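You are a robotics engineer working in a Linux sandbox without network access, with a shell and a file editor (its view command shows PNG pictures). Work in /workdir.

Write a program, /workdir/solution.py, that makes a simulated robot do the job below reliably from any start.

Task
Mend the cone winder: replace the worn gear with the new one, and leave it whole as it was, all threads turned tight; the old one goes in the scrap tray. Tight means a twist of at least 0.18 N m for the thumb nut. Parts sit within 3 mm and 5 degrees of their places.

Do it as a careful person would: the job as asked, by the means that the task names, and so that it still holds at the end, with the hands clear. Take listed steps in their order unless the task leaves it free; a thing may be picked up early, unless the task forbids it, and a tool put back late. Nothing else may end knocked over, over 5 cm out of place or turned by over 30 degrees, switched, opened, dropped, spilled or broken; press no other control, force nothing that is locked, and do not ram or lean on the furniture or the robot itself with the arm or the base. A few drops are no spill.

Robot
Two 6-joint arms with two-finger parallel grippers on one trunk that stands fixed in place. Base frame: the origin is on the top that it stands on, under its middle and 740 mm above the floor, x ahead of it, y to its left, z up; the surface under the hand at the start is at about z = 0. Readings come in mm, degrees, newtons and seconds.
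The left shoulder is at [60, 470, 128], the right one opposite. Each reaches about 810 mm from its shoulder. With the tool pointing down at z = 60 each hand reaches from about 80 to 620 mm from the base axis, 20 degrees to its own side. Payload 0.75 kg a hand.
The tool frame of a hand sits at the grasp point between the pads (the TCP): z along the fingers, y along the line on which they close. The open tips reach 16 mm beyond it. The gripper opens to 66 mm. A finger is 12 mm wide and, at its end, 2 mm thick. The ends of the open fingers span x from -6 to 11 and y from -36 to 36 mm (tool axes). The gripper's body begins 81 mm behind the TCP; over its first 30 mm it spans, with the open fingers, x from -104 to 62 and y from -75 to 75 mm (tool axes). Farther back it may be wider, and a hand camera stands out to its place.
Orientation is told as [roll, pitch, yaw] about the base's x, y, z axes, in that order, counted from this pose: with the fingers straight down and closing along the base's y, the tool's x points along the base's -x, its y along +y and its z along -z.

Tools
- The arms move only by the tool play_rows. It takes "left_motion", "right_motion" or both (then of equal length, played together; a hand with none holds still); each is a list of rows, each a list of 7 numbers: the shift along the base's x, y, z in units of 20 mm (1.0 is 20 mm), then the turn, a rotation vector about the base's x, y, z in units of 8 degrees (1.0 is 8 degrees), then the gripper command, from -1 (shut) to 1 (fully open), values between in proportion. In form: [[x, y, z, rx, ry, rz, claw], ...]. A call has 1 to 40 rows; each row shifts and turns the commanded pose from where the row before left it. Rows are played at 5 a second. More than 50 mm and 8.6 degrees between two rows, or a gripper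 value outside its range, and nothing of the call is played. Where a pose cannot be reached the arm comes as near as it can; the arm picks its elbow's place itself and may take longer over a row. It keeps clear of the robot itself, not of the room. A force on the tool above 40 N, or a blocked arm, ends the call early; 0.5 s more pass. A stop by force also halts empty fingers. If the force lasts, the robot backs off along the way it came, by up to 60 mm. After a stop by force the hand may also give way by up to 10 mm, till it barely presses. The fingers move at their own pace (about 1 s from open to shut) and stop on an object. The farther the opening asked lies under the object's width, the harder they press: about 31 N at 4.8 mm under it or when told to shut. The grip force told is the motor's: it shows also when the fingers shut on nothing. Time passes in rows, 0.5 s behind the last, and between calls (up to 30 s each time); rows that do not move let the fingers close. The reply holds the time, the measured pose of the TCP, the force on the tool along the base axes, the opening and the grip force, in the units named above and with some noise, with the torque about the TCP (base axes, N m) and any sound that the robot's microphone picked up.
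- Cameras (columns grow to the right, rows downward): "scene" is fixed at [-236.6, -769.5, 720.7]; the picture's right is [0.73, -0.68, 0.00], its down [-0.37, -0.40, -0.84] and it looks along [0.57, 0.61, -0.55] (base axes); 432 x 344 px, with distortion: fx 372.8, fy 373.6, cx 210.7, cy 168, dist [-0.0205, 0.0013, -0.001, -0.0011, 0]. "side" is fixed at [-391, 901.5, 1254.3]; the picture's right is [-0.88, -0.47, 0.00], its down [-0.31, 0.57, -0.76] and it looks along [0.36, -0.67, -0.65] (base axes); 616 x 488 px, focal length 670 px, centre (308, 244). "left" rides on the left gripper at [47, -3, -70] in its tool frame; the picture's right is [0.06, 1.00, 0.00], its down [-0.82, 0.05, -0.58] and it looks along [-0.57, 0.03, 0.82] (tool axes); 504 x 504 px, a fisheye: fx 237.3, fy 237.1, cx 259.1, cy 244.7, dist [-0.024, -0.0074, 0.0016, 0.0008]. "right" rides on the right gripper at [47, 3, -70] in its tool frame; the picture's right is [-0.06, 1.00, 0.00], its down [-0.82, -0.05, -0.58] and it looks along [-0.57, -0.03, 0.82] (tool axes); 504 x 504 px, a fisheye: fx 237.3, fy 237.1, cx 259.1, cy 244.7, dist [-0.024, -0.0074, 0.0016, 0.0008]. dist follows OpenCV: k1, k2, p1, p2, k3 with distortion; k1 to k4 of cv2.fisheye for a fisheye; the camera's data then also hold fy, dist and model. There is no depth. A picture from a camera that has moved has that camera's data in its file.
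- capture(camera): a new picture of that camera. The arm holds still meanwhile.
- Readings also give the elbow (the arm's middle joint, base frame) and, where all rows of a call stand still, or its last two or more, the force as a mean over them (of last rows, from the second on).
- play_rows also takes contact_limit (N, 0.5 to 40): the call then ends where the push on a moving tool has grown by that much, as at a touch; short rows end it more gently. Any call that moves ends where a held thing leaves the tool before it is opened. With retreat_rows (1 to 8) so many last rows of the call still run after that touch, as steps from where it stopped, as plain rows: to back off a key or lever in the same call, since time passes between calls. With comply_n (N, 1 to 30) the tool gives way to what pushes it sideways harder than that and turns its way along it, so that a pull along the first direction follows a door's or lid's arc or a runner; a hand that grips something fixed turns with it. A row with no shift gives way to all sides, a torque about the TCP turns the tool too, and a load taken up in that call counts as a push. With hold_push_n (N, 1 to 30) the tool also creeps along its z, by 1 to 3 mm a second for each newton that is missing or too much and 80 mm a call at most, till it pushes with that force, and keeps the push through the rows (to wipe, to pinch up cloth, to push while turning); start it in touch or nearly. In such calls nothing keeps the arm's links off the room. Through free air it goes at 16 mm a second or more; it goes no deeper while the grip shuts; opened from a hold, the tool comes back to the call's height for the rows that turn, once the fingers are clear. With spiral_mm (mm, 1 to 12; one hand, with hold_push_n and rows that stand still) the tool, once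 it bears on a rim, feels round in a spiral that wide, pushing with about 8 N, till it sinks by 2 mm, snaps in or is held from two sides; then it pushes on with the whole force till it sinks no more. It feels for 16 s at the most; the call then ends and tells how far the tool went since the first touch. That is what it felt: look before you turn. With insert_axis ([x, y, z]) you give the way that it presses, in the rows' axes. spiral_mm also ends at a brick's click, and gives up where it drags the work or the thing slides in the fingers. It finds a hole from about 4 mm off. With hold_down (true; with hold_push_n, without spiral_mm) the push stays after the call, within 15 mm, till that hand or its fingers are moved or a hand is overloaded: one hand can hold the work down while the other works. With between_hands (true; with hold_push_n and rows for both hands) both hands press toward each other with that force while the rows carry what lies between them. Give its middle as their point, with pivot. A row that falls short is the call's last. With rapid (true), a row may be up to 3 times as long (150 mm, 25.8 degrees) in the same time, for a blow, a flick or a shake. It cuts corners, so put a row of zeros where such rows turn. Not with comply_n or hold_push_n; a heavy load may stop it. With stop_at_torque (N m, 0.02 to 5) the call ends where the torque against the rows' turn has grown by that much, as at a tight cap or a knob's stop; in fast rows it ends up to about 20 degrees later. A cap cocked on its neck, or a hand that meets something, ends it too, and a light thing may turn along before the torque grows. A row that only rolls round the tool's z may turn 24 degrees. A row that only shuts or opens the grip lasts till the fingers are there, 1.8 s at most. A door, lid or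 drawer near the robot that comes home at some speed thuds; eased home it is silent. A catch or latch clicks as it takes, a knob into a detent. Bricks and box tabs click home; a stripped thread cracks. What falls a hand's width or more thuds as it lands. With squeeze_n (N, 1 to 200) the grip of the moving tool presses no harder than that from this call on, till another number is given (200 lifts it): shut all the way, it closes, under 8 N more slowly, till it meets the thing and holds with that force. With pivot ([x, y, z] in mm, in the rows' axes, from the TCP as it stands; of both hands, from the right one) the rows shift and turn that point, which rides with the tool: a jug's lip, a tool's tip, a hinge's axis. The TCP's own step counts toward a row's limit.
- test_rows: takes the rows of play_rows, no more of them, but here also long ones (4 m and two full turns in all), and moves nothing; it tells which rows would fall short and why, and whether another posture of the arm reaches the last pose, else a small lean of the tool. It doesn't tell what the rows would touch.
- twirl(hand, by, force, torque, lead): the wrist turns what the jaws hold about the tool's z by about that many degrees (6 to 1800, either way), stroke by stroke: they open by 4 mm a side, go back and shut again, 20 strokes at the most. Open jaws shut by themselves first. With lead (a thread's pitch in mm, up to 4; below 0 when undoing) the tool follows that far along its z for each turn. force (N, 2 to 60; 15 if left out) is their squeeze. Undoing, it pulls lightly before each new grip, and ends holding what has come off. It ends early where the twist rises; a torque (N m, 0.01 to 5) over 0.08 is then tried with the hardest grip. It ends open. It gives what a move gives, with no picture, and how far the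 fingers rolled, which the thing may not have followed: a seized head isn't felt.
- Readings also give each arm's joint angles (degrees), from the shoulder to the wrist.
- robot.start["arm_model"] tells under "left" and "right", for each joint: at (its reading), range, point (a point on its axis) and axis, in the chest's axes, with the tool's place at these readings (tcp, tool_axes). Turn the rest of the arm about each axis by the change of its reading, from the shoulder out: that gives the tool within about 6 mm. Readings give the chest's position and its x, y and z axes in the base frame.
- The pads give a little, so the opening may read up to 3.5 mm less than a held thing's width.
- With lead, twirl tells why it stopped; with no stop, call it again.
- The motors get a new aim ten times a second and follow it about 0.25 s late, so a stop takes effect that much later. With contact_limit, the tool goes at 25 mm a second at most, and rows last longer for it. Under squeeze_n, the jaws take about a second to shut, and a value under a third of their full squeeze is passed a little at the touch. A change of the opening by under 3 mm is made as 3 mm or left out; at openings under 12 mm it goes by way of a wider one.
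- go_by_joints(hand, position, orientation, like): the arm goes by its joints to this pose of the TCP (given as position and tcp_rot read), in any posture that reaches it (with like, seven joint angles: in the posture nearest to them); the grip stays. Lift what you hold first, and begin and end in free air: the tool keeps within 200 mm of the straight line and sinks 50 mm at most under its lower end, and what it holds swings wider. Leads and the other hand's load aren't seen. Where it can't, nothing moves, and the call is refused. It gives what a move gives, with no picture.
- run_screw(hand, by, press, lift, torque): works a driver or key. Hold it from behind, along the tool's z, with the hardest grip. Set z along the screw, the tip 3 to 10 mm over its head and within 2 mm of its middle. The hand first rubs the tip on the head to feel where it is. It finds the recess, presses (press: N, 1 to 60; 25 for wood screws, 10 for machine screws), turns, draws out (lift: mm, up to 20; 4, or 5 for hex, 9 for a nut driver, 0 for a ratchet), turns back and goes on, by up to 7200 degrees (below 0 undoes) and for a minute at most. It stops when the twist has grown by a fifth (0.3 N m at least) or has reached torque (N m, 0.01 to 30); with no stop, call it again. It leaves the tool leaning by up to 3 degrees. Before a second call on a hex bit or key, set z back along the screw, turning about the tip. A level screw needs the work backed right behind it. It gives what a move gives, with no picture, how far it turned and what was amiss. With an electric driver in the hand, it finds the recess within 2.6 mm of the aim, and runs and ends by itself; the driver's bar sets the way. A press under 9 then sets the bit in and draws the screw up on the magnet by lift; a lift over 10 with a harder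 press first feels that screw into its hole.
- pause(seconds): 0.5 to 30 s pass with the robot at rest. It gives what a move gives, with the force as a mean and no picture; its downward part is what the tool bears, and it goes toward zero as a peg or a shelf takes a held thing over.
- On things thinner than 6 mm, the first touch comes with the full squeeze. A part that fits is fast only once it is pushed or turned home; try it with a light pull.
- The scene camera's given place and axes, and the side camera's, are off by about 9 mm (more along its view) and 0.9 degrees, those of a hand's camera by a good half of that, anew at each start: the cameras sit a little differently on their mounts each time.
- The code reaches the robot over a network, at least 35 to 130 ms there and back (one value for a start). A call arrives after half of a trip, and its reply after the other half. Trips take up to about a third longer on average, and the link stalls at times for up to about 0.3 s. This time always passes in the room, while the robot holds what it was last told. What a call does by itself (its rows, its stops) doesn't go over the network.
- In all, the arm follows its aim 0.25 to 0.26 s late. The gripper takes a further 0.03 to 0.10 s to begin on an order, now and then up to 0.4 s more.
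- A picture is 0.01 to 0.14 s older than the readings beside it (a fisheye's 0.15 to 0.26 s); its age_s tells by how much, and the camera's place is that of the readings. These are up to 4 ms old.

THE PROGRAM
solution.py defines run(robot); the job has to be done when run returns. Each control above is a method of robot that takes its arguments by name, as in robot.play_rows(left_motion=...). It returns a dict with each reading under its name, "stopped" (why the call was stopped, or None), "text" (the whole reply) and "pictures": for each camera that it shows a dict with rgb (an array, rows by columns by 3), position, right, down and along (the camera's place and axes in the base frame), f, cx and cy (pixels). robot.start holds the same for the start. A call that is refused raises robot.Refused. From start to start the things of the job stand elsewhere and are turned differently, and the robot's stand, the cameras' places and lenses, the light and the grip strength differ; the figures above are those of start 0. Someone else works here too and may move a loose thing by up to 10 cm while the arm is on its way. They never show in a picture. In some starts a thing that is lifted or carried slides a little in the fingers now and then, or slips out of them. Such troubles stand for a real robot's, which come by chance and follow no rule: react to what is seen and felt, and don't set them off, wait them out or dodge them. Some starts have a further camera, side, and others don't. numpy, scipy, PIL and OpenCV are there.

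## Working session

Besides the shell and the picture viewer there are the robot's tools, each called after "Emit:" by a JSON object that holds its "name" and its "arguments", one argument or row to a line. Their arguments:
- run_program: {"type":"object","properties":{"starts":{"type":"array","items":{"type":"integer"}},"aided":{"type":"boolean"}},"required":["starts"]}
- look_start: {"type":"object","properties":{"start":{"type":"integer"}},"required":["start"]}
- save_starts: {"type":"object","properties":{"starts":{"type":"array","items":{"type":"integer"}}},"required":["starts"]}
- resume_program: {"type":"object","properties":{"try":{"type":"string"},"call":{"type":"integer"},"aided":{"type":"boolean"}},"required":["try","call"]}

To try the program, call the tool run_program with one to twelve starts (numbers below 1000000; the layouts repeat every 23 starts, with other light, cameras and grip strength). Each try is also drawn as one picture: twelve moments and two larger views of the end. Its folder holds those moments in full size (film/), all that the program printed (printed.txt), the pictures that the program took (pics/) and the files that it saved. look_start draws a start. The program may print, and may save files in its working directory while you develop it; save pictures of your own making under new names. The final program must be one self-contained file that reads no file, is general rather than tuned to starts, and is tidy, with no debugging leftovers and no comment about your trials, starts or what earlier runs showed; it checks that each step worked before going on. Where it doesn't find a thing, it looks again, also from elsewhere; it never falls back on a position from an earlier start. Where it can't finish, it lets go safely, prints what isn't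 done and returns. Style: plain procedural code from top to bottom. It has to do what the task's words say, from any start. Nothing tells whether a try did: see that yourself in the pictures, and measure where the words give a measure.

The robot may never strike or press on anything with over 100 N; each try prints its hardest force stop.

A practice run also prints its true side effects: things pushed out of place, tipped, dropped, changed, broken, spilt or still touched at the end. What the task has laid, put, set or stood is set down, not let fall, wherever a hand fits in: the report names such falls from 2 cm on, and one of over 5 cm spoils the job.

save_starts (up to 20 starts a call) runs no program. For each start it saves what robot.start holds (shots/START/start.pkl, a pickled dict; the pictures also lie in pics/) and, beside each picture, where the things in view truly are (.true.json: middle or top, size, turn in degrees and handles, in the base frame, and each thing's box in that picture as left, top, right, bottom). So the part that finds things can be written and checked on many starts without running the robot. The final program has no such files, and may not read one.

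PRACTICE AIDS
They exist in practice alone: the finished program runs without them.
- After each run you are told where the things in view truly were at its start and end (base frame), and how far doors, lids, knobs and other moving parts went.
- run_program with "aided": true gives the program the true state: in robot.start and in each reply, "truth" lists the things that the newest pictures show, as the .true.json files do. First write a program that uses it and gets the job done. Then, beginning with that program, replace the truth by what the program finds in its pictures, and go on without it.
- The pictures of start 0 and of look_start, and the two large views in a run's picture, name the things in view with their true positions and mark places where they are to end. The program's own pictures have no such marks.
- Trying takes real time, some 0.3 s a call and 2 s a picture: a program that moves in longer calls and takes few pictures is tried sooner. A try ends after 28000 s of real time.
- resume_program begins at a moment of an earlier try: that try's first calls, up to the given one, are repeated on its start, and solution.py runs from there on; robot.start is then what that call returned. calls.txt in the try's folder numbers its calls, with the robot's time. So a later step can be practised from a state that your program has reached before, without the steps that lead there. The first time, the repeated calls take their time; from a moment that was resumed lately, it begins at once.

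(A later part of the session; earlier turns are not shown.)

```bash
cd /workdir; cat dev/p4_look.py
```

```text
# ---------------------------------------------------------------- seeing where the hands and the parts are


def project_any(pic, points):
    """Pixels of points in the frame of any camera, and whether they are in its picture."""
    if pic.get("model") == "fisheye":
        pixels = project(pic, points)
        return pixels, in_view(pic, pixels, 3)
    flat = points[..., :2] / np.maximum(points[..., 2:], 1)
    flat = flat * (1 + pic.get("dist", [0])[0] * np.minimum((flat ** 2).sum(-1, keepdims=True), 2))
    pixels = flat * [pic["f"], pic.get("fy", pic["f"])] + [pic["cx"], pic["cy"]]
    return pixels, (pixels > 0).all(-1) & (pixels < np.array(pic["rgb"].shape[1::-1]) - 1).all(-1)


def guess_winder(pictures, around, span, yaws):
    """The pose in the base frame at which the winder's teal base and red crank best match the pictures."""
    inner = [(x, y, 30) for x in (-46, -38, 38, 46) for y in range(-90, 135, 14) if abs(x) > 40 or abs(y + 55) < 25]
    outer = [(x, y, 22) for x in (-62, 62) for y in range(-90, 135, 14)]
    outer += [(x, y, 22) for x in range(-40, 41, 16) for y in (-113, 153)]
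    crank = [(0, y, 94) for y in (66, 72, 78, 90, 98)]
    points = np.array(inner + outer + crank, float)
    offsets = np.arange(-span, span + 1, 6.0)
    shifts = np.stack(np.meshgrid(offsets, offsets, [0.0]), -1).reshape(-1, 1, 3)
    scores = np.zeros((len(yaws), len(shifts)))
    for pic in pictures:
        tone = tones(cv2.GaussianBlur(pic["rgb"], (0, 0), 1.0))
        teal = np.clip((-tone[..., 1] - 0.25) / 0.2, 0, 1) * (np.abs(tone[..., 2]) < 0.25)
        red = np.clip((tone[..., 1] - 0.45) / 0.25, 0, 1)
        maps = [cv2.GaussianBlur(m.astype(np.float32), (0, 0), blur) for m, blur in ((teal, 2), (red, 4))]
        for number, yaw in enumerate(yaws):
            placed = apply(around @ pose(turn=(0, 0, yaw)), points) + shifts
            pixels, seen = project_any(pic, apply(inv(camera_pose(pic)), placed))
            teal, red = [sample(m, pixels) * seen for m in maps]
            scores[number] += teal[:, :len(inner)].mean(1) - teal[:, len(inner):-len(crank)].mean(1)
            scores[number] += 0.3 * red[:, -len(crank):].mean(1)
    number, best = np.unravel_index(scores.argmax(), scores.shape)
    return moved(around @ pose(turn=(0, 0, yaws[number])), shifts[best, 0])


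def snap(hand):
    """A picture from a hand's camera, with the room's pose in it as the arm's joints tell it."""
    time.sleep(0.4)  # a picture is older than the readings beside it, so the arm has to stand for a moment
    reply = session["robot"].capture(camera=hand)
    pic = dict(reply["pictures"][hand], hand=hand, tool=inv(arms[hand]["mount"]))
    pic["image"] = pic["rgb"].astype(np.float32)
    pic["fingers"] = finger_shape(float(reading(hand, "width")))
    arms[hand]["q"] = solve(hand, camera_pose(pic) @ inv(arms[hand]["given mount"]), arms[hand]["q"])
    pic["room"] = pic["tool"] @ inv(hand_pose(hand))
    pic["paints"] = exposed_paints(pic)
    return pic


def exposed_paints(pic):
    """The tones to be expected of the paints. The board tells the picture's brightness and colour cast; in a bright
    picture, the pale paints fade towards the same white."""
    rows, cols = pic["rgb"].shape[:2]
    pixels = np.stack(np.meshgrid(range(0, cols, 12), range(0, rows, 12)), -1).reshape(-1, 2)
    u, v = pixels[in_view(pic, pixels) & (cast(scene_of(pic), rays(pic, pixels))[2] == "board")].T
    gains = np.median(pic["image"][v, u] + 1, axis=0) / PAINTS["mat"] if len(u) > 20 else np.ones(3)
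    gains *= np.clip(gains.mean(), 1, 1.45) / gains.mean()
    return tones(np.minimum(gains * list(PAINTS.values()), 255))


def frame_of(holder):
    """The pose in the room of what a part can be on: the room itself, a hand or another part."""
    if holder == "room":
        return np.eye(4)
    return hand_pose(holder) if holder in HANDS else frame_of(parts[holder]["on"]) @ parts[holder]["pose"]


def note(name, holder, T):
    """Remembers that a part is on this holder, at pose T in the room."""
    parts[name] = {"on": holder, "pose": inv(frame_of(holder)) @ T}


def other(hand):
    return HANDS[1 - HANDS.index(hand)]


def scene_of(pic):
    """What a picture is expected to show."""
    hand = pic["hand"]
    scene = {name: (SHAPES[name], pic["room"] @ frame_of(name)) for name in parts}
    scene.update({name: (SHAPES[name], pic["tool"] @ part["pose"]) for name, part in parts.items() if part["on"] == hand})
    scene[hand] = (pic["fingers"], pic["tool"])
    scene[other(hand)] = (finger_shape(float(reading(other(hand), "width"))), pic["room"] @ hand_pose(other(hand)))
    return scene


def modelled(hand, q, errors):
    """The hand's pose as its camera would tell it, given the errors of the joints' readings, of the arm's place and
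    of the camera's mount; and how that pose changes with each error."""
    frame = moved(arms[hand]["first frame"], errors[6:12])
    T, J = chain(hand, q + errors[:6])
    T, R, one, nil = frame @ T, frame[:3, :3], np.eye(3), np.zeros((3, 3))
    lever = np.radians(np.cross(one, T[:3, 3] - frame[:3, 3])).T
    J = np.block([[R @ J[:3], one, lever, T[:3, :3], nil], [R @ J[3:], nil, one, nil, T[:3, :3]]])
    return T @ pose(errors[12:15], errors[15:]), J


def calibrate():
    """Finds both arms' errors and the winder's place on the board from all sightings so far, by a Kalman filter."""
    spread = [2, 2, 2, 3.5, 3, 2.5, 50, 50, 3, 0.3, 0.3, 5, 0.4, 0.3, 0.4, 0.4, 0.4, 0.3]
    places = {"left": slice(3, 21), "right": slice(21, 39)}
    for _ in range(3):
        known, state, doubt = session["errors"], np.zeros(39), np.diag(np.r_[0.4, 0.4, 0.1, spread, spread] ** 2)
        for hand, q, seen, base, noise, drift in session["sightings"]:
            doubt[:3, :3] += drift ** 2 * np.diag([1, 1, 0.2])
            doubt[places[hand], places[hand]][:6, :6] += 0.008 ** 2 * np.eye(6)
            G = np.zeros((9, 39))
            G[:3, :3] = np.eye(3)
            T, G[3:, places[hand]] = modelled(hand, q, known[places[hand]])
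            miss = np.r_[base - known[:3], gap(T, seen)] - G @ (state - known)
            expected = G @ doubt @ G.T
            oddness = max(1.0, miss @ np.linalg.solve(expected + noise, miss) / 20)
            gain = doubt @ G.T @ inv(expected + oddness * noise)
            state, doubt = state + gain @ miss, doubt - gain @ G @ doubt
        session["errors"] = state
    parts["base"]["pose"] = pose((*state[:2], 0), state[2] * Z)
    for hand, place in places.items():
        arm, errors = arms[hand], state[place]
        arm["offsets"], arm["frame"] = errors[:6], moved(arm["first frame"], errors[6:12])
        arm["mount"] = pose(errors[12:15], errors[15:]) @ arm["finger mount"]


# What a picture tells: whether it could be placed at all, how many points of the winder's outline fit and their share
# of all, the camera's pose in the room, the winder's x, y and yaw, and the covariance of these.
Sight = namedtuple("Sight", "placed count share camera base doubt")


def sight(pic, guess, reaches, spread, base_spread):
    """Fits the board and the winder to a picture, starting from a guess of the winder's pose."""
    hand, scene = pic["hand"], scene_of(pic)
    winder = ["base"] + [name for name in parts if place_of(name) == "base"]
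    scene.update({name: (SHAPES[name], pic["room"] @ guess @ inv(frame_of("base")) @ frame_of(name)) for name in winder})
    outside = [name for name in scene if name != hand and place_of(name) != hand]
    movers = [(winder, pic["room"] @ pose(guess[:3, 3]), base_spread * np.array([1, 1, 0, 0, 0, 0.5])),
              (outside, pic["room"] @ pose(hand_pose(hand)[:3, 3]), spread)]
    winder = [name for name in winder if name not in TOOTHED]
    scene, quality, doubt = fit(pic, scene, ["board"] + winder, movers, reaches, set(winder[1:]) - session["untouched"])
    count, share = tally(quality, "board", *winder)
    camera = inv(scene["board"][1])
    base = gap(np.eye(4), camera @ scene["base"][1])[[0, 1, 5]]
    log("look", hand, " ".join(f"{n[:2]}{c}/{s}" for n, (c, s) in quality.items()), gap(hand_pose(hand), camera @ pic["tool"]), hand_pose(hand)[:3, 3].round(), base, session["errors"][:3])
    return Sight(count >= 80 and share >= 0.55, *tally(quality, *winder), camera, base, doubt)


def shows_winder(seen):
    return seen.placed and seen.count >= 40 and seen.share >= 0.55


def learn_from(pic, seen):
    """Learns from a sight where the hand and the winder truly are. Returns whether the winder is clearly seen."""
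    hand = pic["hand"]
    if seen.placed:
        signs, floor = np.r_[np.ones(3), -np.ones(6)], np.array([0.3, 0.3, 0.1, 0.25, 0.25, 0.25, 0.06, 0.06, 0.04])
        noise = seen.doubt * np.outer(signs, signs) + np.diag(floor ** 2)
        shift = seen.base - session["errors"][:3]
        pushed = shows_winder(seen) and shift @ np.linalg.solve(noise[:3, :3], shift) > 16
        sighted, drift = seen.camera @ inv(arms[hand]["finger mount"]), 30 + size(shift) if pushed else session["drift"]
        session["sightings"].append((hand, arms[hand]["q"], sighted, seen.base, noise, drift))
        session["drift"] = 0.03
        calibrate()
        pic["tool"] = inv(arms[hand]["mount"])
        pic["room"] = pic["tool"] @ inv(hand_pose(hand))
    return shows_winder(seen)


def best_sight(pic):
    """The best fit of the winder: where it should be, slid along its length (which shows least), or farther off."""
    known = frame_of("base")
    best = sight(pic, known, (6, 3, 2, 2), (3, 3, 3, 0.7, 0.7, 0.7), 1.5)
    if best.share < 0.85 and len(outline(pic, scene_of(pic), ["base"])["points"]) > 80:
        guesses = [known @ pose(slide * Y) for slide in (0, -8, 8)]
        if not shows_winder(best):
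            camera = dict(zip(("right", "down", "along", "position"), inv(pic["room"])[:3].T))
            guesses.append(guess_winder([{**pic, **camera}], known, 108, np.arange(-40, 41, 4)))
        for guess in guesses:
            seen = sight(pic, guess, (20, 14, 10, 6, 3, 2), (1, 1, 1, 0.3, 0.3, 0.3), 10)
            if shows_winder(seen) and seen.share > best.share + 0.08 and seen.count > best.count + 15:
                best = seen
    return best


def look(hand):
    """Takes a picture and learns from it."""
    pic, before = snap(hand), frame_of("base")
    learn_from(pic, best_sight(pic))
    keep(pic)
    if size(gap(before, frame_of("base"))) > 10:
        raise Mishap("the winder has moved")
    return pic


def fit_fingers(pic):
    """Finds the dark fingers' outline wherever the camera may sit. Returns the share of it that fits, and the tool's
    pose in the camera's frame."""
    hand, given = pic["hand"], inv(arms[pic["hand"]]["given mount"])
    backdrop = ([slab("mat", (0, 0), (3000, 3000), 1, [(0, 200), (0, 210)], step=1e4, trust=0)], given)
    edge = outline(pic, {hand: (pic["fingers"], given), "backdrop": backdrop}, [hand])
    level, out = tones(cv2.GaussianBlur(pic["image"], (0, 0), 1.0))[..., 0], 2.5 * edge["normal"][::2]
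    across, guesses, fits = np.stack(np.meshgrid(range(-15, 16), range(-15, 16), [0]), -1).reshape(-1, 1, 3), [], []
    for turn in (-1.6, -0.8, 0, 0.8, 1.6):
        for depth in range(-34, 35):
            T = pose(depth * Z, turn * Z) @ given
            pixels = project(pic, apply(T, edge["points"][::2]) + across)
            scores = np.clip((sample(level, pixels + out) - sample(level, pixels - out)) / 0.3, -1, 1).mean(1)
            guesses.append((scores.max(), moved(T, across[scores.argmax(), 0])))
    for score, T in sorted(guesses, key=lambda guess: -guess[0])[:20]:
        movers = [([hand], T, (6, 6, 6, 0.3, 0.3, 0.3)), ([hand], np.eye(4), (0, 0, 0, 0, 0, 4))]
        scene, quality, _ = fit(pic, {hand: (pic["fingers"], T), "backdrop": backdrop}, [hand], movers, (5, 3, 2, 2))
        fits.append((score, tally(quality, hand)[1], scene[hand][1]))
    return max(fits, key=lambda found: found[0] + found[1])[1:]


def find_mount(hand, view):
    """Finds how the camera sits on the hand. Pictures from several turns of the hand are laid over each other, which
    blurs all but the fingers."""
    images = []
    for turn in (40, 0, -40, -80, 20, 70):
        go(hand, view @ pose(turn=turn * Z))
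        pic = snap(hand)
        keep(pic)
        images.append(pic["image"])
        if len(images) >= 3:
            share, T = fit_fingers({**pic, "image": np.mean(images, axis=0)})
            log("mount", hand, round(share, 2), gap(inv(arms[hand]["given mount"]), T))
            if share > 0.95:
                break
    if share < 0.75:
        raise Mishap(f"the {hand} camera does not see the fingers")
    arms[hand]["mount"] = arms[hand]["finger mount"] = inv(T)


def get_bearings(hand, views):
    """Calibrates a hand's camera and its arm from pictures of the winder at these poses."""
    arm, found = arms[hand], 0
    swing(hand, views[0])
    find_mount(hand, views[0])
    for view in views:
        go(hand, view)
        pic = snap(hand)
        if found:
            found += learn_from(pic, sight(pic, frame_of("base"), (14, 8, 4, 2, 2), (8, 8, 8, 2, 2, 2), 0.5))
            continue
        frame, winder = arm["frame"], guess_winder([pic], inv(arm["first frame"]), 66, np.arange(-10, 11, 2.5))
        arm["frame"] = inv(winder) @ camera_pose(pic) @ inv(arm["mount"]) @ inv(chain(hand, arm["q"])[0])
        pic["room"] = pic["tool"] @ inv(hand_pose(hand))
        found = int(learn_from(pic, sight(pic, frame_of("base"), (20, 14, 10, 6, 3, 2), (20, 20, 20, 4, 4, 4), 0.5)))
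        arm["frame"] = arm["frame"] if found else frame
    if found < 2:
        raise Mishap(f"the {hand} camera did not find the winder")


# ---------------------------------------------------------------- finding the loose parts


def tooth_phase(pic, T):
    """The turn about its axis that puts the teeth of a gear at pose T (camera's frame) on those in the picture."""
    a = np.radians(np.arange(0, 360, 1.0))
    ring = apply(T, np.c_[32 * np.cos(a), 32 * np.sin(a), np.full(360, 8.0)])
    level = tones(sample(pic["image"], project(pic, ring)[None]))[0, :, 0]
    return np.degrees(np.angle(((level - level.mean()) * np.exp(32j * a)).sum())) / 32


def refit(pic, name, guess, about, spread, reaches=(6, 3, 2, 2)):
    """Fits a part near a guess of its pose. spread is in the axes of the frame about; both are given in the room.

    Returns how many points of its outline fit, their share of all, and its pose.
    """
    scene, frame = scene_of(pic), pic["room"] @ about
    scene[name] = (SHAPES[name], pic["room"] @ guess)
    scene, quality, _ = fit(pic, scene, [name], [([name], frame, spread)], reaches)
    if name in TOOTHED:
        T = scene[name][1] @ pose(turn=tooth_phase(pic, scene[name][1]) * Z)
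        scene[name] = (TOOTHED[name], T)
        scene, quality, _ = fit(pic, scene, [name], [([name], T, (0, 0, 0, 0, 0, 3)), ([name], frame, spread)], (3, 2, 2))
    return (*tally(quality, name), inv(pic["room"]) @ scene[name][1])


def middle_of(name, T):
    return apply(T, (CORNERS[name].min(0) + CORNERS[name].max(0)) / 2)


def place_of(name):
    """What a part is on, or None while it is not known where it is."""
    return parts[name]["on"] if name in parts else None


def load_of(hand):
    return next((name for name in parts if place_of(name) == hand), None)


def lose(name):
    session["last seen"][name] = middle_of(name, frame_of(name))[:2]
    del parts[name]


def off_seat(name, T):
    """The shift and the turn by which a part at pose T is off its place on the winder; a round part's own turn aside."""
    seat = frame_of("base") @ SEATS[name]
    if name in ROUND:
        return np.r_[T[:3, 3] - seat[:3, 3], angle_between(T[:3, 2], Z), 0, 0]
    return gap(seat, T)


def ground_near(place, name):
    """A function that gives the height of what a part would lie on, at points near a place."""
    span = np.ptp(CORNERS[name], axis=0).max() * 0.6 + 20
    steps, eye = np.arange(-span, span, 2.0), np.r_[place[:2], 5000]
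    scene = {thing: (SHAPES[thing], pose(-eye) @ frame_of(thing))
             for thing in parts if thing != name and place_of(thing) not in HANDS}
    directions = unit(np.stack(np.meshgrid(steps, steps, [-5000.0], indexing="ij"), -1).reshape(-1, 3))
    heights = np.maximum(0, 5000 + directions[:, 2] * cast(scene, directions)[0]).reshape(len(steps), -1)

    def ground(points):
        cells = np.clip(np.round((points[..., :2] - place[:2] + span) / 2), 0, len(steps) - 1).astype(int)
        return heights[cells[..., 0], cells[..., 1]]

    return ground


LEANS = np.array([pose(turn=(x, y, 0)) for x in range(-21, 22, 3) for y in range(-21, 22, 3)])


def resting(name, place, turn, ground, scale=1.0):
    """The pose of a part that lies with its middle over a place, turned so; on uneven ground it leans.

    With a scale under or over 1, it is taken to miss or to touch what is just at its edge.
    """
    T = turn @ pose(-middle_of(name, np.eye(4)))
    points = apply(T, FILLINGS[name])
    heights = (ground(scale * points + np.r_[place[:2], 0]) - LEANS[:, 2, :3] @ points.T).max(1)
    best = (heights + 20 * (1 - LEANS[:, 2, 2])).argmin()
    return pose((*place[:2], heights[best])) @ LEANS[best] @ T


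def fit_lying(pic, name, guess, reaches=(8, 4, 2, 2), slack=4):
    """Fits a part that lies about. One that lies on level ground is taken to stay on it."""
    middle, corners = middle_of(name, guess), apply(guess, CORNERS[name])
    level = np.abs(ground_near(middle, name)(corners) - corners[:, 2].min()).max() < 1.5 and name not in TOOTHED
    spread = (slack, slack, 0.4, 0.3, 0.3, slack) if level else (slack, slack, 3, 6, 6, slack)
    return refit(pic, name, guess, pose(middle), spread, reaches)


def fit_seated(pic, name, yaw=0.0, height=0.0):
    """Fits a part on its pin or shaft."""
    guess = frame_of("base") @ SEATS[name] @ pose(height * Z, yaw * Z)
    return refit(pic, name, guess, guess, (0.7, 0.7, 4, 1.5, 1.5, 0.5 if name == "bridge" else 8), (10, 6, 3, 2, 2))


def fit_bridge(pic, guess):
    """Fits the bridge near a guess. Its long edges fit about as well when it is rolled round them, slid along them or
    turned end for end, so it is left to its holes and its ends to tell. Its two faces look alike: the top is taken to
    be the one that faces up, or else away from the winder."""
    middle, scene, fits = pose(middle_of("bridge", np.eye(4))), scene_of(pic), []

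    def clarity(T):
        edge = outline(pic, {**scene, "bridge": (SHAPES["bridge"], pic["room"] @ T)}, ["bridge"])
        return find_edges(pic, edge, 6)[1].sum() / (len(edge["points"]) + 20) if len(edge["points"]) else 0

    def loosely(T):
        return refit(pic, "bridge", T, T @ middle, (15, 8, 15, 8, 10, 6), (12, 8, 6, 4, 3, 2, 2))

    for roll in (0, 40, -40, 20, -20, 60, -60, 80, -80):
        if all(share < 0.94 for _, share, _ in fits):
            T = guess @ middle @ pose(turn=roll * Y)
            T = refit(pic, "bridge", T @ inv(middle), T, (8, 0.1, 8, 6, 3, 6), (14, 8, 4, 2))[2] @ middle
            slid = [T @ pose(slide * Y, yaw * Z) @ inv(middle) for slide in range(-72, 73, 6) for yaw in (0, 180)]
            fits += [loosely(loosely(T)[2]) for T in sorted(slid, key=clarity)[-2:]]
    count, share, T = max(fits, key=lambda found: found[0] * found[1] ** 3)
    _, _, top, place = (inv(frame_of("base")) @ T @ middle)[:3].T
    upside_down = top[2] + 0.5 * top[0] * np.sign(place[0]) < 0
    return count, share, T @ middle @ pose(turn=180 * upside_down * Y) @ inv(middle)


def rather_flat(pic, count, share, T):
    """A fit of the bridge, or one that lies flat if that is as good: its sides mirror the ground, so it can seem rolled."""
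    place = middle_of("bridge", T)
    flat = fit_lying(pic, "bridge", resting("bridge", place, pose(turn=yaw_of(T) * Z), ground_near(place, "bridge"), 0.85))
    return flat if flat[1] > share - 0.05 else (count, share, T)


def convincing(name, count, share):
    return count >= 20 and share >= {"worn gear": 0.38, "tray": 0.5, "bridge": 0.7}.get(name, 0.55)


def confirm(pic, name):
    """Whether a part still lies where it was. If so, its pose is brought up to date; if not, it counts as lost."""
    count, share, T = fit_lying(pic, name, frame_of(name))
    if share < 0.85:
        nudged = fit_bridge(pic, T) if name == "bridge" else fit_lying(pic, name, frame_of(name), (20, 14, 8, 4, 2, 2), 10)
        log("nudged", name, count, round(share, 2), nudged[0], round(nudged[1], 2), gap(T, nudged[2]))
        count, share, T = nudged if nudged[1] > share + 0.12 and nudged[0] > count else (count, share, T)
    if name == "bridge":
        count, share, T = rather_flat(pic, count, share, T)
    log("confirm", name, count, round(share, 2), T[:3, 3], T[:3, 2] * 57.3, gap(frame_of(name), T))
    note(name, "room", T) if convincing(name, count, share) else lose(name)
    return name in parts


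def likeness_to(pic, name):
    """For every second pixel: its ray, how much its colour is the part's rather than that of what is known to be there,
    and the point of what is known that it would show."""
    rows, cols = pic["rgb"].shape[:2]
    pixels = np.stack(np.meshgrid(np.arange(0, cols, 2.0), np.arange(0, rows, 2.0)), -1)
    directions, camera = rays(pic, pixels), inv(pic["room"])
    depth, paint, thing = [a.reshape(pixels.shape[:2]) for a in cast(scene_of(pic), directions.reshape(-1, 3))]
    odd = tones(cv2.GaussianBlur(pic["image"], (0, 0), 0.8)[::2, ::2]) - pic["paints"][paint]
    odd -= np.median(odd[thing == "board"], axis=0) if (thing == "board").sum() > 500 else 0
    contrast = pic["paints"][SHAPES[name][0]["paint"]] - pic["paints"][paint]
    strength = np.maximum((contrast ** 2).sum(-1), 0.008)
    along = (odd * contrast).sum(-1) / strength
    astray = np.sqrt(((odd - along[..., None] * contrast) ** 2).sum(-1) / strength)
    likeness = np.clip(np.minimum(along, 1.2) - 0.5 * astray, 0, 1) * in_view(pic, pixels, 4) * ~np.isin(thing, HANDS)
    for surface in ("board", "table"):  # glare makes wide stretches of these look pale
        mask = (thing == surface) & in_view(pic, pixels, 4)
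        glare, cover = [cv2.GaussianBlur(np.float32(m), (0, 0), 25)[mask] for m in (likeness * mask, mask)]
        likeness[mask] = np.maximum(likeness[mask] - glare / np.maximum(cover, 0.6), 0)
    ways = directions @ camera[:3, :3].T
    fall = np.maximum(-ways[..., 2], 0.05)
    depth = np.minimum(depth, camera[2, 3] / fall) - np.ptp(CORNERS[name], axis=0).min() / 2 / fall
    return directions, likeness.astype(np.float32), camera[:3, 3] + ways * depth[..., None]


def guesses_for(pic, name, around, radius):
    """Poses in which a part would cover patches of its colour, with how well each does, the best first."""
    directions, likeness, places = likeness_to(pic, name)
    camera, extent = inv(pic["room"]), np.ptp(CORNERS[name], axis=0)
    blur = 0.15 * np.median(extent) * pic["f"] / camera[2, 3]
    smooth = cv2.GaussianBlur(likeness, (0, 0), blur) - 0.7 * cv2.GaussianBlur(likeness, (0, 0), 3 * blur)
    peaks = (smooth == cv2.dilate(smooth, np.ones((15, 15)))) & (smooth > 0.08)
    peaks &= np.linalg.norm(places[..., :2] - around, axis=-1) < radius
    guesses = []
    for row, col in sorted(np.argwhere(peaks), key=lambda peak: -smooth[tuple(peak)])[:4]:
        place = places[row, col]
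        ground = ground_near(place, name)
        width = min(int(0.75 * extent.max() * pic["f"] / size(place - camera[:3, 3]) / 2) + 3, 90)
        patch = np.pad(likeness, 2 * width)[row:row + 4 * width + 1, col:col + 4 * width + 1]
        window = np.pad(directions, [(width, width), (width, width), (0, 0)], "edge")
        window = window[row:row + 2 * width + 1, col:col + 2 * width + 1]
        for tilt, yaws in RESTS[name]:
            for yaw in yaws:
                turn = pose(turn=yaw * Z) @ pose(turn=tilt)
                T = resting(name, place, turn, ground)
                paints = cast({name: (SHAPES[name], pic["room"] @ T)}, window.reshape(-1, 3))[1]
                template = (paints == SHAPES[name][0]["paint"]).reshape(window.shape[:2]).astype(np.float32)
                if 0 < template.mean() < 1:
                    _, score, _, best = cv2.minMaxLoc(cv2.matchTemplate(patch, template, cv2.TM_CCOEFF_NORMED))
                    middle = middle_of(name, T)
                    pixel = project(pic, apply(pic["room"], middle)) + 2.0 * (np.array(best) - width)
                    way = camera[:3, :3] @ rays(pic, pixel)
                    guesses.append((score, camera[:3, 3] + way * (middle[2] - camera[2, 3]) / min(way[2], -0.05), turn))
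    poses = []
    for score, place, turn in sorted([guess for guess in guesses if guess[0] > 0.45], key=lambda guess: -guess[0])[:8]:
        free, touching = [resting(name, place, turn, ground_near(place, name), scale) for scale in (0.85, 1.15)]
        poses += [(score, free)] + [(score, touching)] * (size(gap(free, touching)) > 2)
    return poses


def search(pic, name, around, radius=160):
    """Looks for a part by its colour and its outline, in every way that it can lie, within a radius of a place.

    Returns whether it is there beyond doubt, what it is on and its pose, or None if nothing is like it.
    """
    if name in SEATS and name in session["last seen"] and size((frame_of("base") @ SEATS[name])[:2, 3] - around) < 60:
        yaws, heights = ALL_ROUND if name == "crank" else [0], {0, LOOSE.get(name, 0)}
        fits = [fit_seated(pic, name, yaw, height) for yaw in yaws for height in heights]
        count, share, T = max(fits, key=lambda found: found[1] * min(found[0], 40))
        log("search seat", name, count, round(share, 2), off_seat(name, T))
        if convincing(name, count, share - 0.1):
            return True, "base", T
    fits = []
    for score, guess in guesses_for(pic, name, around, radius):
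        count, share, T = fit_lying(pic, name, guess, (10, 8, 6, 4, 2, 2), 10)
        log("search", name, round(score, 2), middle_of(name, guess), guess[2, :3], count, round(share, 2), middle_of(name, T), T[2, :3])
        fits.append((convincing(name, count, share), score + share, T))
    if not fits:
        return None
    sure, _, T = max(fits, key=lambda found: found[:2])
    if name == "bridge":
        count, share, T = rather_flat(pic, *fit_bridge(pic, T))
        sure = convincing(name, count, share - 0.1)
        log("slid", count, share, middle_of(name, T), T[:3, 1], T[:3, 2])
    return sure, "room", T
```

```bash
cd /workdir; cat dev/p2_shapes.py; cat dev/p6_job.py
```

```text
# ---------------------------------------------------------------- the winder, its parts and the fingers
# The room's frame has its origin on the table under the winder's middle pin as it stands at first; y runs along the
# row of gears towards the crank, z is up. A part's own frame has its origin on its axis, in its underside.

MAT_Z = 11.0
DRIVE_Y, SPINDLE_Y = 72.0, -50.0


def shaft_shape(y, gear_radius):
    return [turned("black", [(gear_radius, 32), (gear_radius, 40)], y, trust=0),
            turned("black", [(11, 40), (11, 56)], y),
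            turned("black", [(5, 56), (5, 82.5)], y, trust=0),
            turned("steel", [(5.1, 82.5), (3.5, 84)], y, step=1)]


def gear_shape(paint, teeth=0):
    solids = [turned(paint, [(11, 8), (11, 24)])]
    solids += [turned("hole", [(4.2, z), (4.2, z + 0.05)], step=1) for z in (-0.05, 24)]
    if not teeth:
        return solids + [turned(paint, [(32.5, 0), (32.5, 8)], sides=64, trust=0.3)]
    tooth = np.array([(29, -2.2, 0), (34, -0.85, 0), (34, 0.85, 0), (29, 2.2, 0)])
    rings = [apply(pose(turn=(0, 0, angle)), tooth) for angle in np.arange(teeth) * 360 / teeth]
    solids += [solid(paint, [ring, ring + 8 * Z], step=2) for ring in rings]
    return solids + [turned(paint, [(29.5, 0), (29.5, 8)], sides=64, trust=0)]


def tray_shape(half, corner):
    floor = slab("red", (0, 0), (half, half), corner, [(1.5, 0), (0, 4)])
    outer = floor["corners"][24:][[0, 2, 3, 5] + 6 * np.arange(4)[:, None]].reshape(-1, 3)
    inner = outer * (1 - 4 / half, 1 - 4 / half, 1)
    rings = np.stack([outer, np.roll(outer, -1, 0), np.roll(inner, -1, 0), inner], 1)
    return [floor] + [solid("red", [ring, ring + 18 * Z]) for ring in rings]


SHAPES = {
    "board": [slab("mat", (64.9, -80.0), (139.0, 359.2), 0.1, [(0, 10.6), (0, 10.9)], step=5)],
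    "base": [slab("teal", (0, 20), (52, 121.4), 15, [(0, 16.4), (0.7, 27.9), (1.2, 29), (2.3, 29.5)]),
             slab("shade", (0, 20), (51.7, 121.1), 15, [(0, 12), (0, 16.4)], trust=0),
             slab("teal", (0, 127.5), (15.6, 6.6), 2, [(0, 30), (0, 56), (1, 57)]),
             slab("teal", (0, -87.5), (15.6, 6.6), 2, [(0, 30), (0, 56), (1, 57)]),
             turned("steel", [(3.9, 30), (3.9, 77), (3, 78)], trust=0),
             *shaft_shape(DRIVE_Y, 42), *shaft_shape(SPINDLE_Y, 20)],
    "worn gear": gear_shape("yellow"),
    "new gear": gear_shape("white"),
    "bridge": [slab("steel", (0, 20), (15, 116), 0.1, [(0, -0.2), (0, 10)]),
               *[turned("hole", [(r, z), (r, z + 0.05)], y, step=1)
                 for r, y in ((5.55, SPINDLE_Y), (4.7, 0), (5.55, DRIVE_Y)) for z in (-0.25, 10)]],
    "nut": [turned("brass", [(8.4, 0), (8.4, 5.2)]),
            turned("brass", [(12.9, 5.2), (13.4, 5.7), (13.4, 15.3), (12.4, 16.3)], sides=64),
            *[turned("hole", [(4, z), (4, z + 0.05)], step=1, trust=0.3) for z in (-0.05, 16.3)]],
    "head": [turned("cream", [(22.5, 0), (23.2, 0.7), (23.2, 3), (22.5, 3.7)]),
             turned("cream", [(18.2, 3.7), (18.19, 15), (12.65, 65.3), (8.4, 70)])],
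    "crank": [turned("red", [(12.3, 0), (13, 0.7), (13, 24.7), (12.3, 25.4)]),
              slab("red", (0, 23.3), (7.6, 23.3), 2, [(0, 18.1), (0, 23.7)]),
              turned("black", [(4.3, 24), (7.9, 32), (8.45, 49.7), (4.65, 54)], 38.1)],
    "tray": tray_shape(51.8, 11.5),
}
ROUND = ("worn gear", "new gear", "nut", "head")
TOOTHED = {"worn gear": gear_shape("yellow", 32), "new gear": gear_shape("white", 32)}
SEATS = {
    "worn gear": pose((0, 0, 32)), "new gear": pose((0, 0, 32)), "bridge": pose((0, 0, 57)), "nut": pose((0, 0, 67)),
    "head": pose((0, SPINDLE_Y, 69)), "crank": pose((0, DRIVE_Y, 69)),
}
CORNERS = {name: np.concatenate([s["corners"] for s in solids]) for name, solids in SHAPES.items()}
FILLINGS = {name: filling(SHAPES[name]) for name in [*SEATS, "tray"]}
ENTRIES = {"worn gear": 46, "new gear": 46, "bridge": 21, "nut": 11, "head": 15, "crank": 15}  # the pin's end over each seat
LOOSE = {"nut": 7.0, "head": 5.0, "crank": 3.0}  # how high over its seat a part rests when it is not made fast
ALL_ROUND = range(0, 360, 20)
GEAR_RESTS = [((0, 0, 0), [0]), ((180, 0, 0), [0]), ((144, 0, 0), range(0, 360, 30))]
RESTS = {  # the tilts at which a part can lie, the upright one first, each with the turns that look different
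    "worn gear": GEAR_RESTS, "new gear": GEAR_RESTS, "tray": [((0, 0, 0), range(0, 90, 10))],
    "bridge": [((0, 0, 0), range(0, 180, 6)), ((0, 90, 0), range(0, 180, 4))],
    "nut": [((0, 0, 0), [0]), ((180, 0, 0), [0]), ((90, 0, 0), range(0, 360, 30)), ((48, 0, 0), range(0, 360, 30))],
    "head": [((0, 0, 0), [0]), ((99.7, 0, 0), ALL_ROUND)],
    "crank": [((-29, 0, 0), ALL_ROUND), ((-10.7, 89.4, 0), ALL_ROUND), ((-10.7, -89.4, 0), ALL_ROUND)],
}
SURROUNDINGS = [  # the table, and the room to be left for the leaflet and the other things beyond the board
    slab("wood", (0, 0), (900, 900), 0.1, [(0, -50), (0, 0)], step=1e4),
    solid("white", [[(x, -650, z), (430, -650, z), (430, -195, z), (x, -195, z)]
                    for x, z in ((222, 0), (390, 275))], step=1e4),
    slab("white", (250, 450), (200, 148), 0.1, [(0, 0), (0, 122)], step=1e4),
]
TRUNK = [  # the robot's own foot and its pole, which leans back, in the base frame
    turned("black", [(48, 0), (48, 85)], sides=12, step=1e4),
    solid("black", [[(x + 25 * a, 25 * b, z) for a, b in ((1, 1), (-1, 1), (-1, -1), (1, -1))]
                    for x, z in ((0, 85), (-130, 480))], step=1e4),
]


def finger_shape(width):
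    """Both fingers and the gripper's body in the tool's frame. Only the tapered ends are exact."""
    solids = []
    for side in (1, -1):
        def ring(z, back, front, inner, outer):
            low, high = sorted([side * (width / 2 + inner), side * (width / 2 + outer)])
            return [[back, low, z], [front, low, z], [front, high, z], [back, high, z]]

        solids += [
            solid("finger", [ring(-24, -15.4, 16.5, 3.8, 19.2), ring(16, -1.35, 8.55, 0, 1.6)], step=1),
            solid("finger", [ring(-85, -38, 30, 6, 36), ring(-24, -15.4, 16.5, 3.8, 19.2)], step=10, trust=0),
            solid("finger", [ring(-55, 0, 31, 6, 32), ring(-42, 0, 33, 5, 30), ring(-33, 0, 26, 4.5, 26)], step=10, trust=0),
        ]
    body = slab("finger", (-32, 0), (72, 75), 0.1, [(0, -260), (0, -78)], step=1e3, trust=0)
    camera = slab("finger", (50, 0), (20, 25), 0.1, [(0, -95), (0, -55)], step=1e3, trust=0)
    return solids + [body, camera]


# ---------------------------------------------------------------- the steps of the job


def begin():
    """Finds the winder and calibrates both arms on it."""
    seated = ["worn gear", "bridge", "nut", "head", "crank"]
    session.update({"untouched": set(seated[1:]), "errors": np.zeros(39), "sightings": [], "drift": 0.03, "last seen": {}})
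    parts.update({name: {"on": "room", "pose": np.eye(4)} for name in ("board", "base")})
    parts.update({name: {"on": "base", "pose": SEATS[name]} for name in seated})
    winder = guess_winder(list(session["robot"].start["pictures"].values()), pose((260, 20, 0)), 180, np.arange(-30, 31, 5))
    for arm in arms.values():
        arm.update({"frame": inv(winder), "first frame": inv(winder), "offsets": np.zeros(6), "grip": GRIPS["nut"][0]})
    go("left", down((60, 230, 215)))
    get_bearings("right", [down((20, -70, 200)), down((20, -70, 190), -45), down((0, -90, 190), -85, 25),
                           down((0, -70, 185), 60), down((0, -80, 185), 170)])
    stand_aside("right")
    get_bearings("left", [down((20, 40, 215)), down((0, 60, 190), -100), down((20, 60, 190), 45), down((0, 40, 175), 85, 20)])


def steady_winder(hand):
    """Presses the winder down by its nut, since it is light enough to come up with what is pulled off it."""
    local = tips((0, 4, 84.6), 85, 20) if hand == "left" else tips((0, -4, 85.5), -85, 35)
    set_opening(hand, 16)
    travel(hand, raised(frame_of("base") @ local, 18))
    look(hand)
    arrive(hand, raised(frame_of("base") @ local, 3), TIP, across=1.5, along=2)
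    if not touch_down(hand, frame_of("base") @ local):
        raise Mishap(f"the {hand} hand did not meet the nut")
    follow(hand, [hand_pose(hand)] * 2, free=False, force=(0, 0, -12))
    status(hand, "steady")


def pull_off(name, yaw, pitch):
    """Pulls the head or the crank off its shaft and stands it on the board."""
    hand, helper, grip = HAND_FOR[name], other(HAND_FOR[name]), GRIPS[name][0]
    find(name)
    if place_of(name) == "base":
        if size(hand_pose(hand)[:2, 3]) < 170:
            stand_aside(hand)
        steady_winder(helper)
        close_on(hand, name, grip, holding(grip, yaw, pitch))
        start = hand_pose(hand)
        for force in (12, 18, 24, 30):
            if lower(hand, raised(start, 26), 5, force=force * Z) > -8:
                break
        status(hand, "pull")
        relax(hand)
        check_grip(hand, name)
        if height_over_seat(name) < LOOSE[name]:
            let_go(hand, name, "base")
            raise Mishap(f"the {name} does not come off")
        relax(helper)
        go(helper, hand_pose(helper) @ pose(-60 * Z), speed=14)
        stand_aside(helper)
    park(take(name), name)


STROKE = 330  # degrees by which the wrist turns the nut at a time
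PITCH = 1.25  # mm by which it moves along its thread in a full turn


def nut_yaw(hand, wrist):
    """The yaw of a hand over the nut whose last joint is at this angle, counted clockwise."""
    goal = frame_of("base") @ SEATS["nut"] @ holding(GRIPS["nut"][0], 0)
    return arms[hand]["spin"] * joints_for(hand, goal, ELBOW_UP)[5] + yaw_of(goal) - wrist


def grip_seated_nut(hand, wrist):
    """Shuts the fingers on the nut on its pin, with the wrist at this angle."""
    grip, yaw = GRIPS["nut"][0], nut_yaw(hand, wrist)

    def goal():
        return pose(frame_of("nut")[:3, 3]) @ holding(grip, yaw)

    set_opening(hand, grip.opening)
    near = size(apply(hand_pose(hand), TIP) - apply(goal(), TIP)) < 8
    if near:
        roll(hand, wrist - arms[hand]["spin"] * arms[hand]["q"][5])
    else:
        travel(hand, raised(goal(), 25))
    pic = look(hand)
    _, share, T = max((fit_seated(pic, "nut", 0, height) for height in (0, 2.5, 5, 7.5)), key=lambda found: found[0])
    log("nut at", _, round(share, 2), off_seat("nut", T), round(height_over_seat("nut"), 1))
    if share < 0.4:
        lose("nut")
        raise Mishap("the nut is not on its pin")
    if share > 0.65:
        parts["nut"]["pose"] = raised(SEATS["nut"], np.clip(off_seat("nut", T)[2], 0, LOOSE["nut"]))
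    (trim if near else arrive)(hand, goal(), TIP, across=0.9, along=1.8, about=5)
    shut(hand, "nut", grip)


def turn_nut(hand, angle):
    """Turns the nut on its pin, clockwise if the angle is above 0. Returns the twist in N m that it then resists with,
    which includes the wrist's own friction of up to 0.1."""
    stopped = twist(hand, angle, TIP)
    if stopped:
        raise Mishap(f"the nut did not turn ({stopped})")
    parts["nut"]["pose"] = raised(SEATS["nut"], np.clip(height_over_seat("nut") - angle / 360 * PITCH, 0, LOOSE["nut"]))
    session["drift"] = SHOVED
    DEV.setdefault("twists", []).append(round(float(-reading(hand, "moment") @ read_pose(hand)[:3, 2]), 2))
    return -reading(hand, "moment") @ read_pose(hand)[:3, 2]


def follows_a_pull(hand, start):
    """Whether what the hand holds comes up from where the hand had this pose, when it is pulled lightly."""
    relax(hand)
    sink(hand, -10)
    status(hand, "pull")
    relax(hand)
    return hand_pose(hand)[2, 3] > start[2, 3] + 4


def take_nut_off(hand):
    """Undoes the nut stroke by stroke till it follows a light pull, and stands it on the board."""
    find("nut")
    make_way(hand, "nut")
    for _ in range(12):
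        if place_of("nut") != "base":
            return park(take("nut"), "nut")
        grip_seated_nut(hand, STROKE / 2)
        start, held = hand_pose(hand), inv(hand_pose(hand)) @ frame_of("nut")
        for _ in range(3):
            turn_nut(hand, -STROKE / 3)
            status(hand, "twisted")
            if height_over_seat("nut") > LOOSE["nut"] - 1.5 and follows_a_pull(hand, start):
                parts["nut"] = {"on": hand, "pose": moved(held, -held[1, 3] * Y)}
                break
        relax(hand)
    raise Mishap("the nut does not come off")


def start_nut(hand):
    """Sets the nut on its pin and gives it the first turn."""
    fetch("nut")
    thread("nut", nut_yaw(hand, -STROKE / 2))
    relax(hand)
    sink(hand, 2)
    start = hand_pose(hand)
    stopped = twist(hand, STROKE, apply(parts["nut"]["pose"], GRIPS["nut"][0].centre), stop_at_torque=0.25)
    status(hand, "twisted"); truth("nut")
    if stopped:
        roll(hand, -STROKE / 2 - arms[hand]["spin"] * arms[hand]["q"][5])
    if follows_a_pull(hand, start):
        park(take("nut"), "nut")
        raise Mishap("the nut did not take the thread")
    parts["nut"] = {"on": "base", "pose": raised(SEATS["nut"], LOOSE["nut"] - PITCH)}


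def tighten_nut(hand):
    """Turns the nut on in small steps, till the fingers are about to slip over its flutes. Returns whether it came tight."""
    grip_seated_nut(hand, 0)
    twists = [0.0]
    while len(twists) < 24 and sorted(twists)[-2:][0] < 0.38:
        twists.append(turn_nut(hand, 2))
    log("tighten", np.array(twists)); DEV["twists"] = []
    relax(hand)
    return sorted(twists)[-2] > 0.31


def put_nut_on(hand):
    """Runs the nut down in short steps, so that the fingers do not slip far when it bears, and then turns it tight."""
    find("nut")
    make_way(hand, "nut")
    if place_of("nut") != "base":
        start_nut(hand)
    for _ in range(12):
        grip_seated_nut(hand, -STROKE / 2)
        DEV["twists"] = []
        bears = any(turn_nut(hand, 20) > 0.22 for _ in range(STROKE // 20))
        status(hand, f"twisted {DEV['twists']}")
        relax(hand)
        if bears and tighten_nut(hand):
            return leave_seated("nut")
    raise Mishap("the nut does not come tight")


def press_on(name):
    """Presses the head or the crank onto its shaft, harder and harder till it snaps home."""
    hand, snaps = HAND_FOR[name], session["snaps"]
    find(name)
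    make_way(hand, name)
    choice = place_of(name) == "base" and choose_grip(hand, name)
    if choice:
        close_on(hand, name, *choice)
    else:
        fetch(name)
        thread(name, USUAL_YAW[hand])
    for force in range(6, 55, 6):
        snapped = session["snaps"] > snaps
        lower(hand, seating(name, USUAL_YAW[hand], 0), 3, force=-force * Z)
        status(hand, f"press {force} {height_over_seat(name):.1f}")
        if snapped or size(reading(hand, "force")) > 31:
            break
    if session["snaps"] == snaps and follows_a_pull(hand, hand_pose(hand)):
        raise Mishap(f"the {name} did not snap home")
    leave_seated(name)


def take_bridge_off(hand):
    """Lifts the bridge off and rests it on the board. The hand stays on it till it goes back."""
    fetch("bridge")
    set_down(hand, "bridge", parking_place(hand, "bridge", np.eye(4)))
    relax(hand)


def is_scrapped():
    middle = apply(inv(frame_of("tray")), middle_of("worn gear", frame_of("worn gear")))
    return np.abs(middle[:2]).max() < 25 and middle[2] < 28


def scrap_worn_gear(hand):
    find("worn gear")
    find("tray")
    if place_of("worn gear") == "room" and is_scrapped() and not choose_grip(hand, "worn gear"):
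        return
    fetch("worn gear")
    if not locate(hand, "tray"):
        raise Mishap("the tray was not found")
    set_down(hand, "worn gear", carrying("worn gear", frame_of("tray") @ pose(4 * Z), USUAL_YAW[hand]), "tray")
    let_go(hand, "worn gear", "room")
    if not (confirm(look(hand), "worn gear") and is_scrapped()):
        raise Mishap("the worn gear is not seen in the tray")


def fit_loose(name):
    """Puts the new gear or the bridge in its place. Where it catches, as at the end of the pin's thread, it is rocked."""
    hand = HAND_FOR[name]
    fetch(name)
    thread(name, USUAL_YAW[hand])
    for height in reversed(range(5, ENTRIES[name] - 8, 12)):
        for rock in (0, 3, -3, 3, -3):
            goal = carrying(name, frame_of("base") @ SEATS[name] @ pose(height * Z, rock * Y), USUAL_YAW[hand])
            if lower(hand, goal) < 2.6:
                break
            log("caught", name, height, rock, round(height_over_seat(name), 1), reading(hand, "force"))
    touch_down(hand, seating(name, USUAL_YAW[hand], 0))
    status(hand, f"in {height_over_seat(name):.1f}")
    if height_over_seat(name) > 5:
        raise Mishap(f"the {name} does not go down")
    leave_seated(name)


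def finish(hand):
    """Makes sure that the worn gear is still in the tray, and takes the hands away."""
    make_way(hand, "tray")
    if not (locate(hand, "tray") and locate(hand, "worn gear") and is_scrapped()):
        scrap_worn_gear(hand)
    stand_aside(hand)


# ---------------------------------------------------------------- the job


def recover():
    """After a mishap: notes what has left the fingers, and takes the empty hands out of the way."""
    for hand in HANDS:
        relax(hand)
        if has_dropped(hand):
            lose(load_of(hand))
    for hand in sorted(HANDS, key=lambda hand: -hand_pose(hand)[2, 3]):
        if not load_of(hand):
            set_opening(hand, arms[hand]["grip"].opening)
            if hand_pose(hand)[2, 3] < 170:
                lower(hand, raised(hand_pose(hand), 30), 8)
            stand_aside(hand)


def persist(step, *arguments):
    """Does a step, going on from wherever a mishap leaves it."""
    for attempt in range(8):
        try:
            if attempt:
                recover()
            return step(*arguments)
        except (Mishap, session["robot"].Refused, ValueError, cv2.error) as trouble:
            print(f"Mishap: {trouble}")
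    raise Unfinished("it went wrong too often")


def give_up():
    """Puts down what the hands hold and takes them away, as far as that can be done."""
    for hand in HANDS:
        for action in (recover, lambda: load_of(hand) and park(hand, load_of(hand)), lambda: stand_aside(hand)):
            try:
                action()
            except Exception as trouble:
                print(f"While letting go: {trouble}")


STEPS = [
    ("find the winder", begin),
    ("find the scrap tray", find, "tray"),
    ("find the new gear", find, "new gear"),
    ("take the head off", pull_off, "head", -85, 30),
    ("take the crank off", pull_off, "crank", 90, 10),
    ("take the nut off", take_nut_off, "left"),
    ("take the bridge off", take_bridge_off, "left"),
    ("put the worn gear in the tray", scrap_worn_gear, "right"),
    ("put the new gear in", fit_loose, "new gear"),
    ("put the bridge back", fit_loose, "bridge"),
    ("put the nut back and turn it tight", put_nut_on, "left"),
    ("put the head back", press_on, "head"),
    ("put the crank back", press_on, "crank"),
    ("check the tray and take the hands away", finish, "right"),
]


def run(robot):
    session.update(robot=robot, reply=robot.start, snaps=0)
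    for hand in HANDS:
        set_up_arm(hand)
    for number, (_, step, *arguments) in enumerate(STEPS):
        try:
            persist(step, *arguments)
        except Exception as trouble:
            give_up()
            print(f"Stopped, as {trouble}. Not done: " + "; ".join(title for title, *_ in STEPS[number:]) + ".")
            return
    print("The cone winder is mended, and the worn gear is in the scrap tray.")
```

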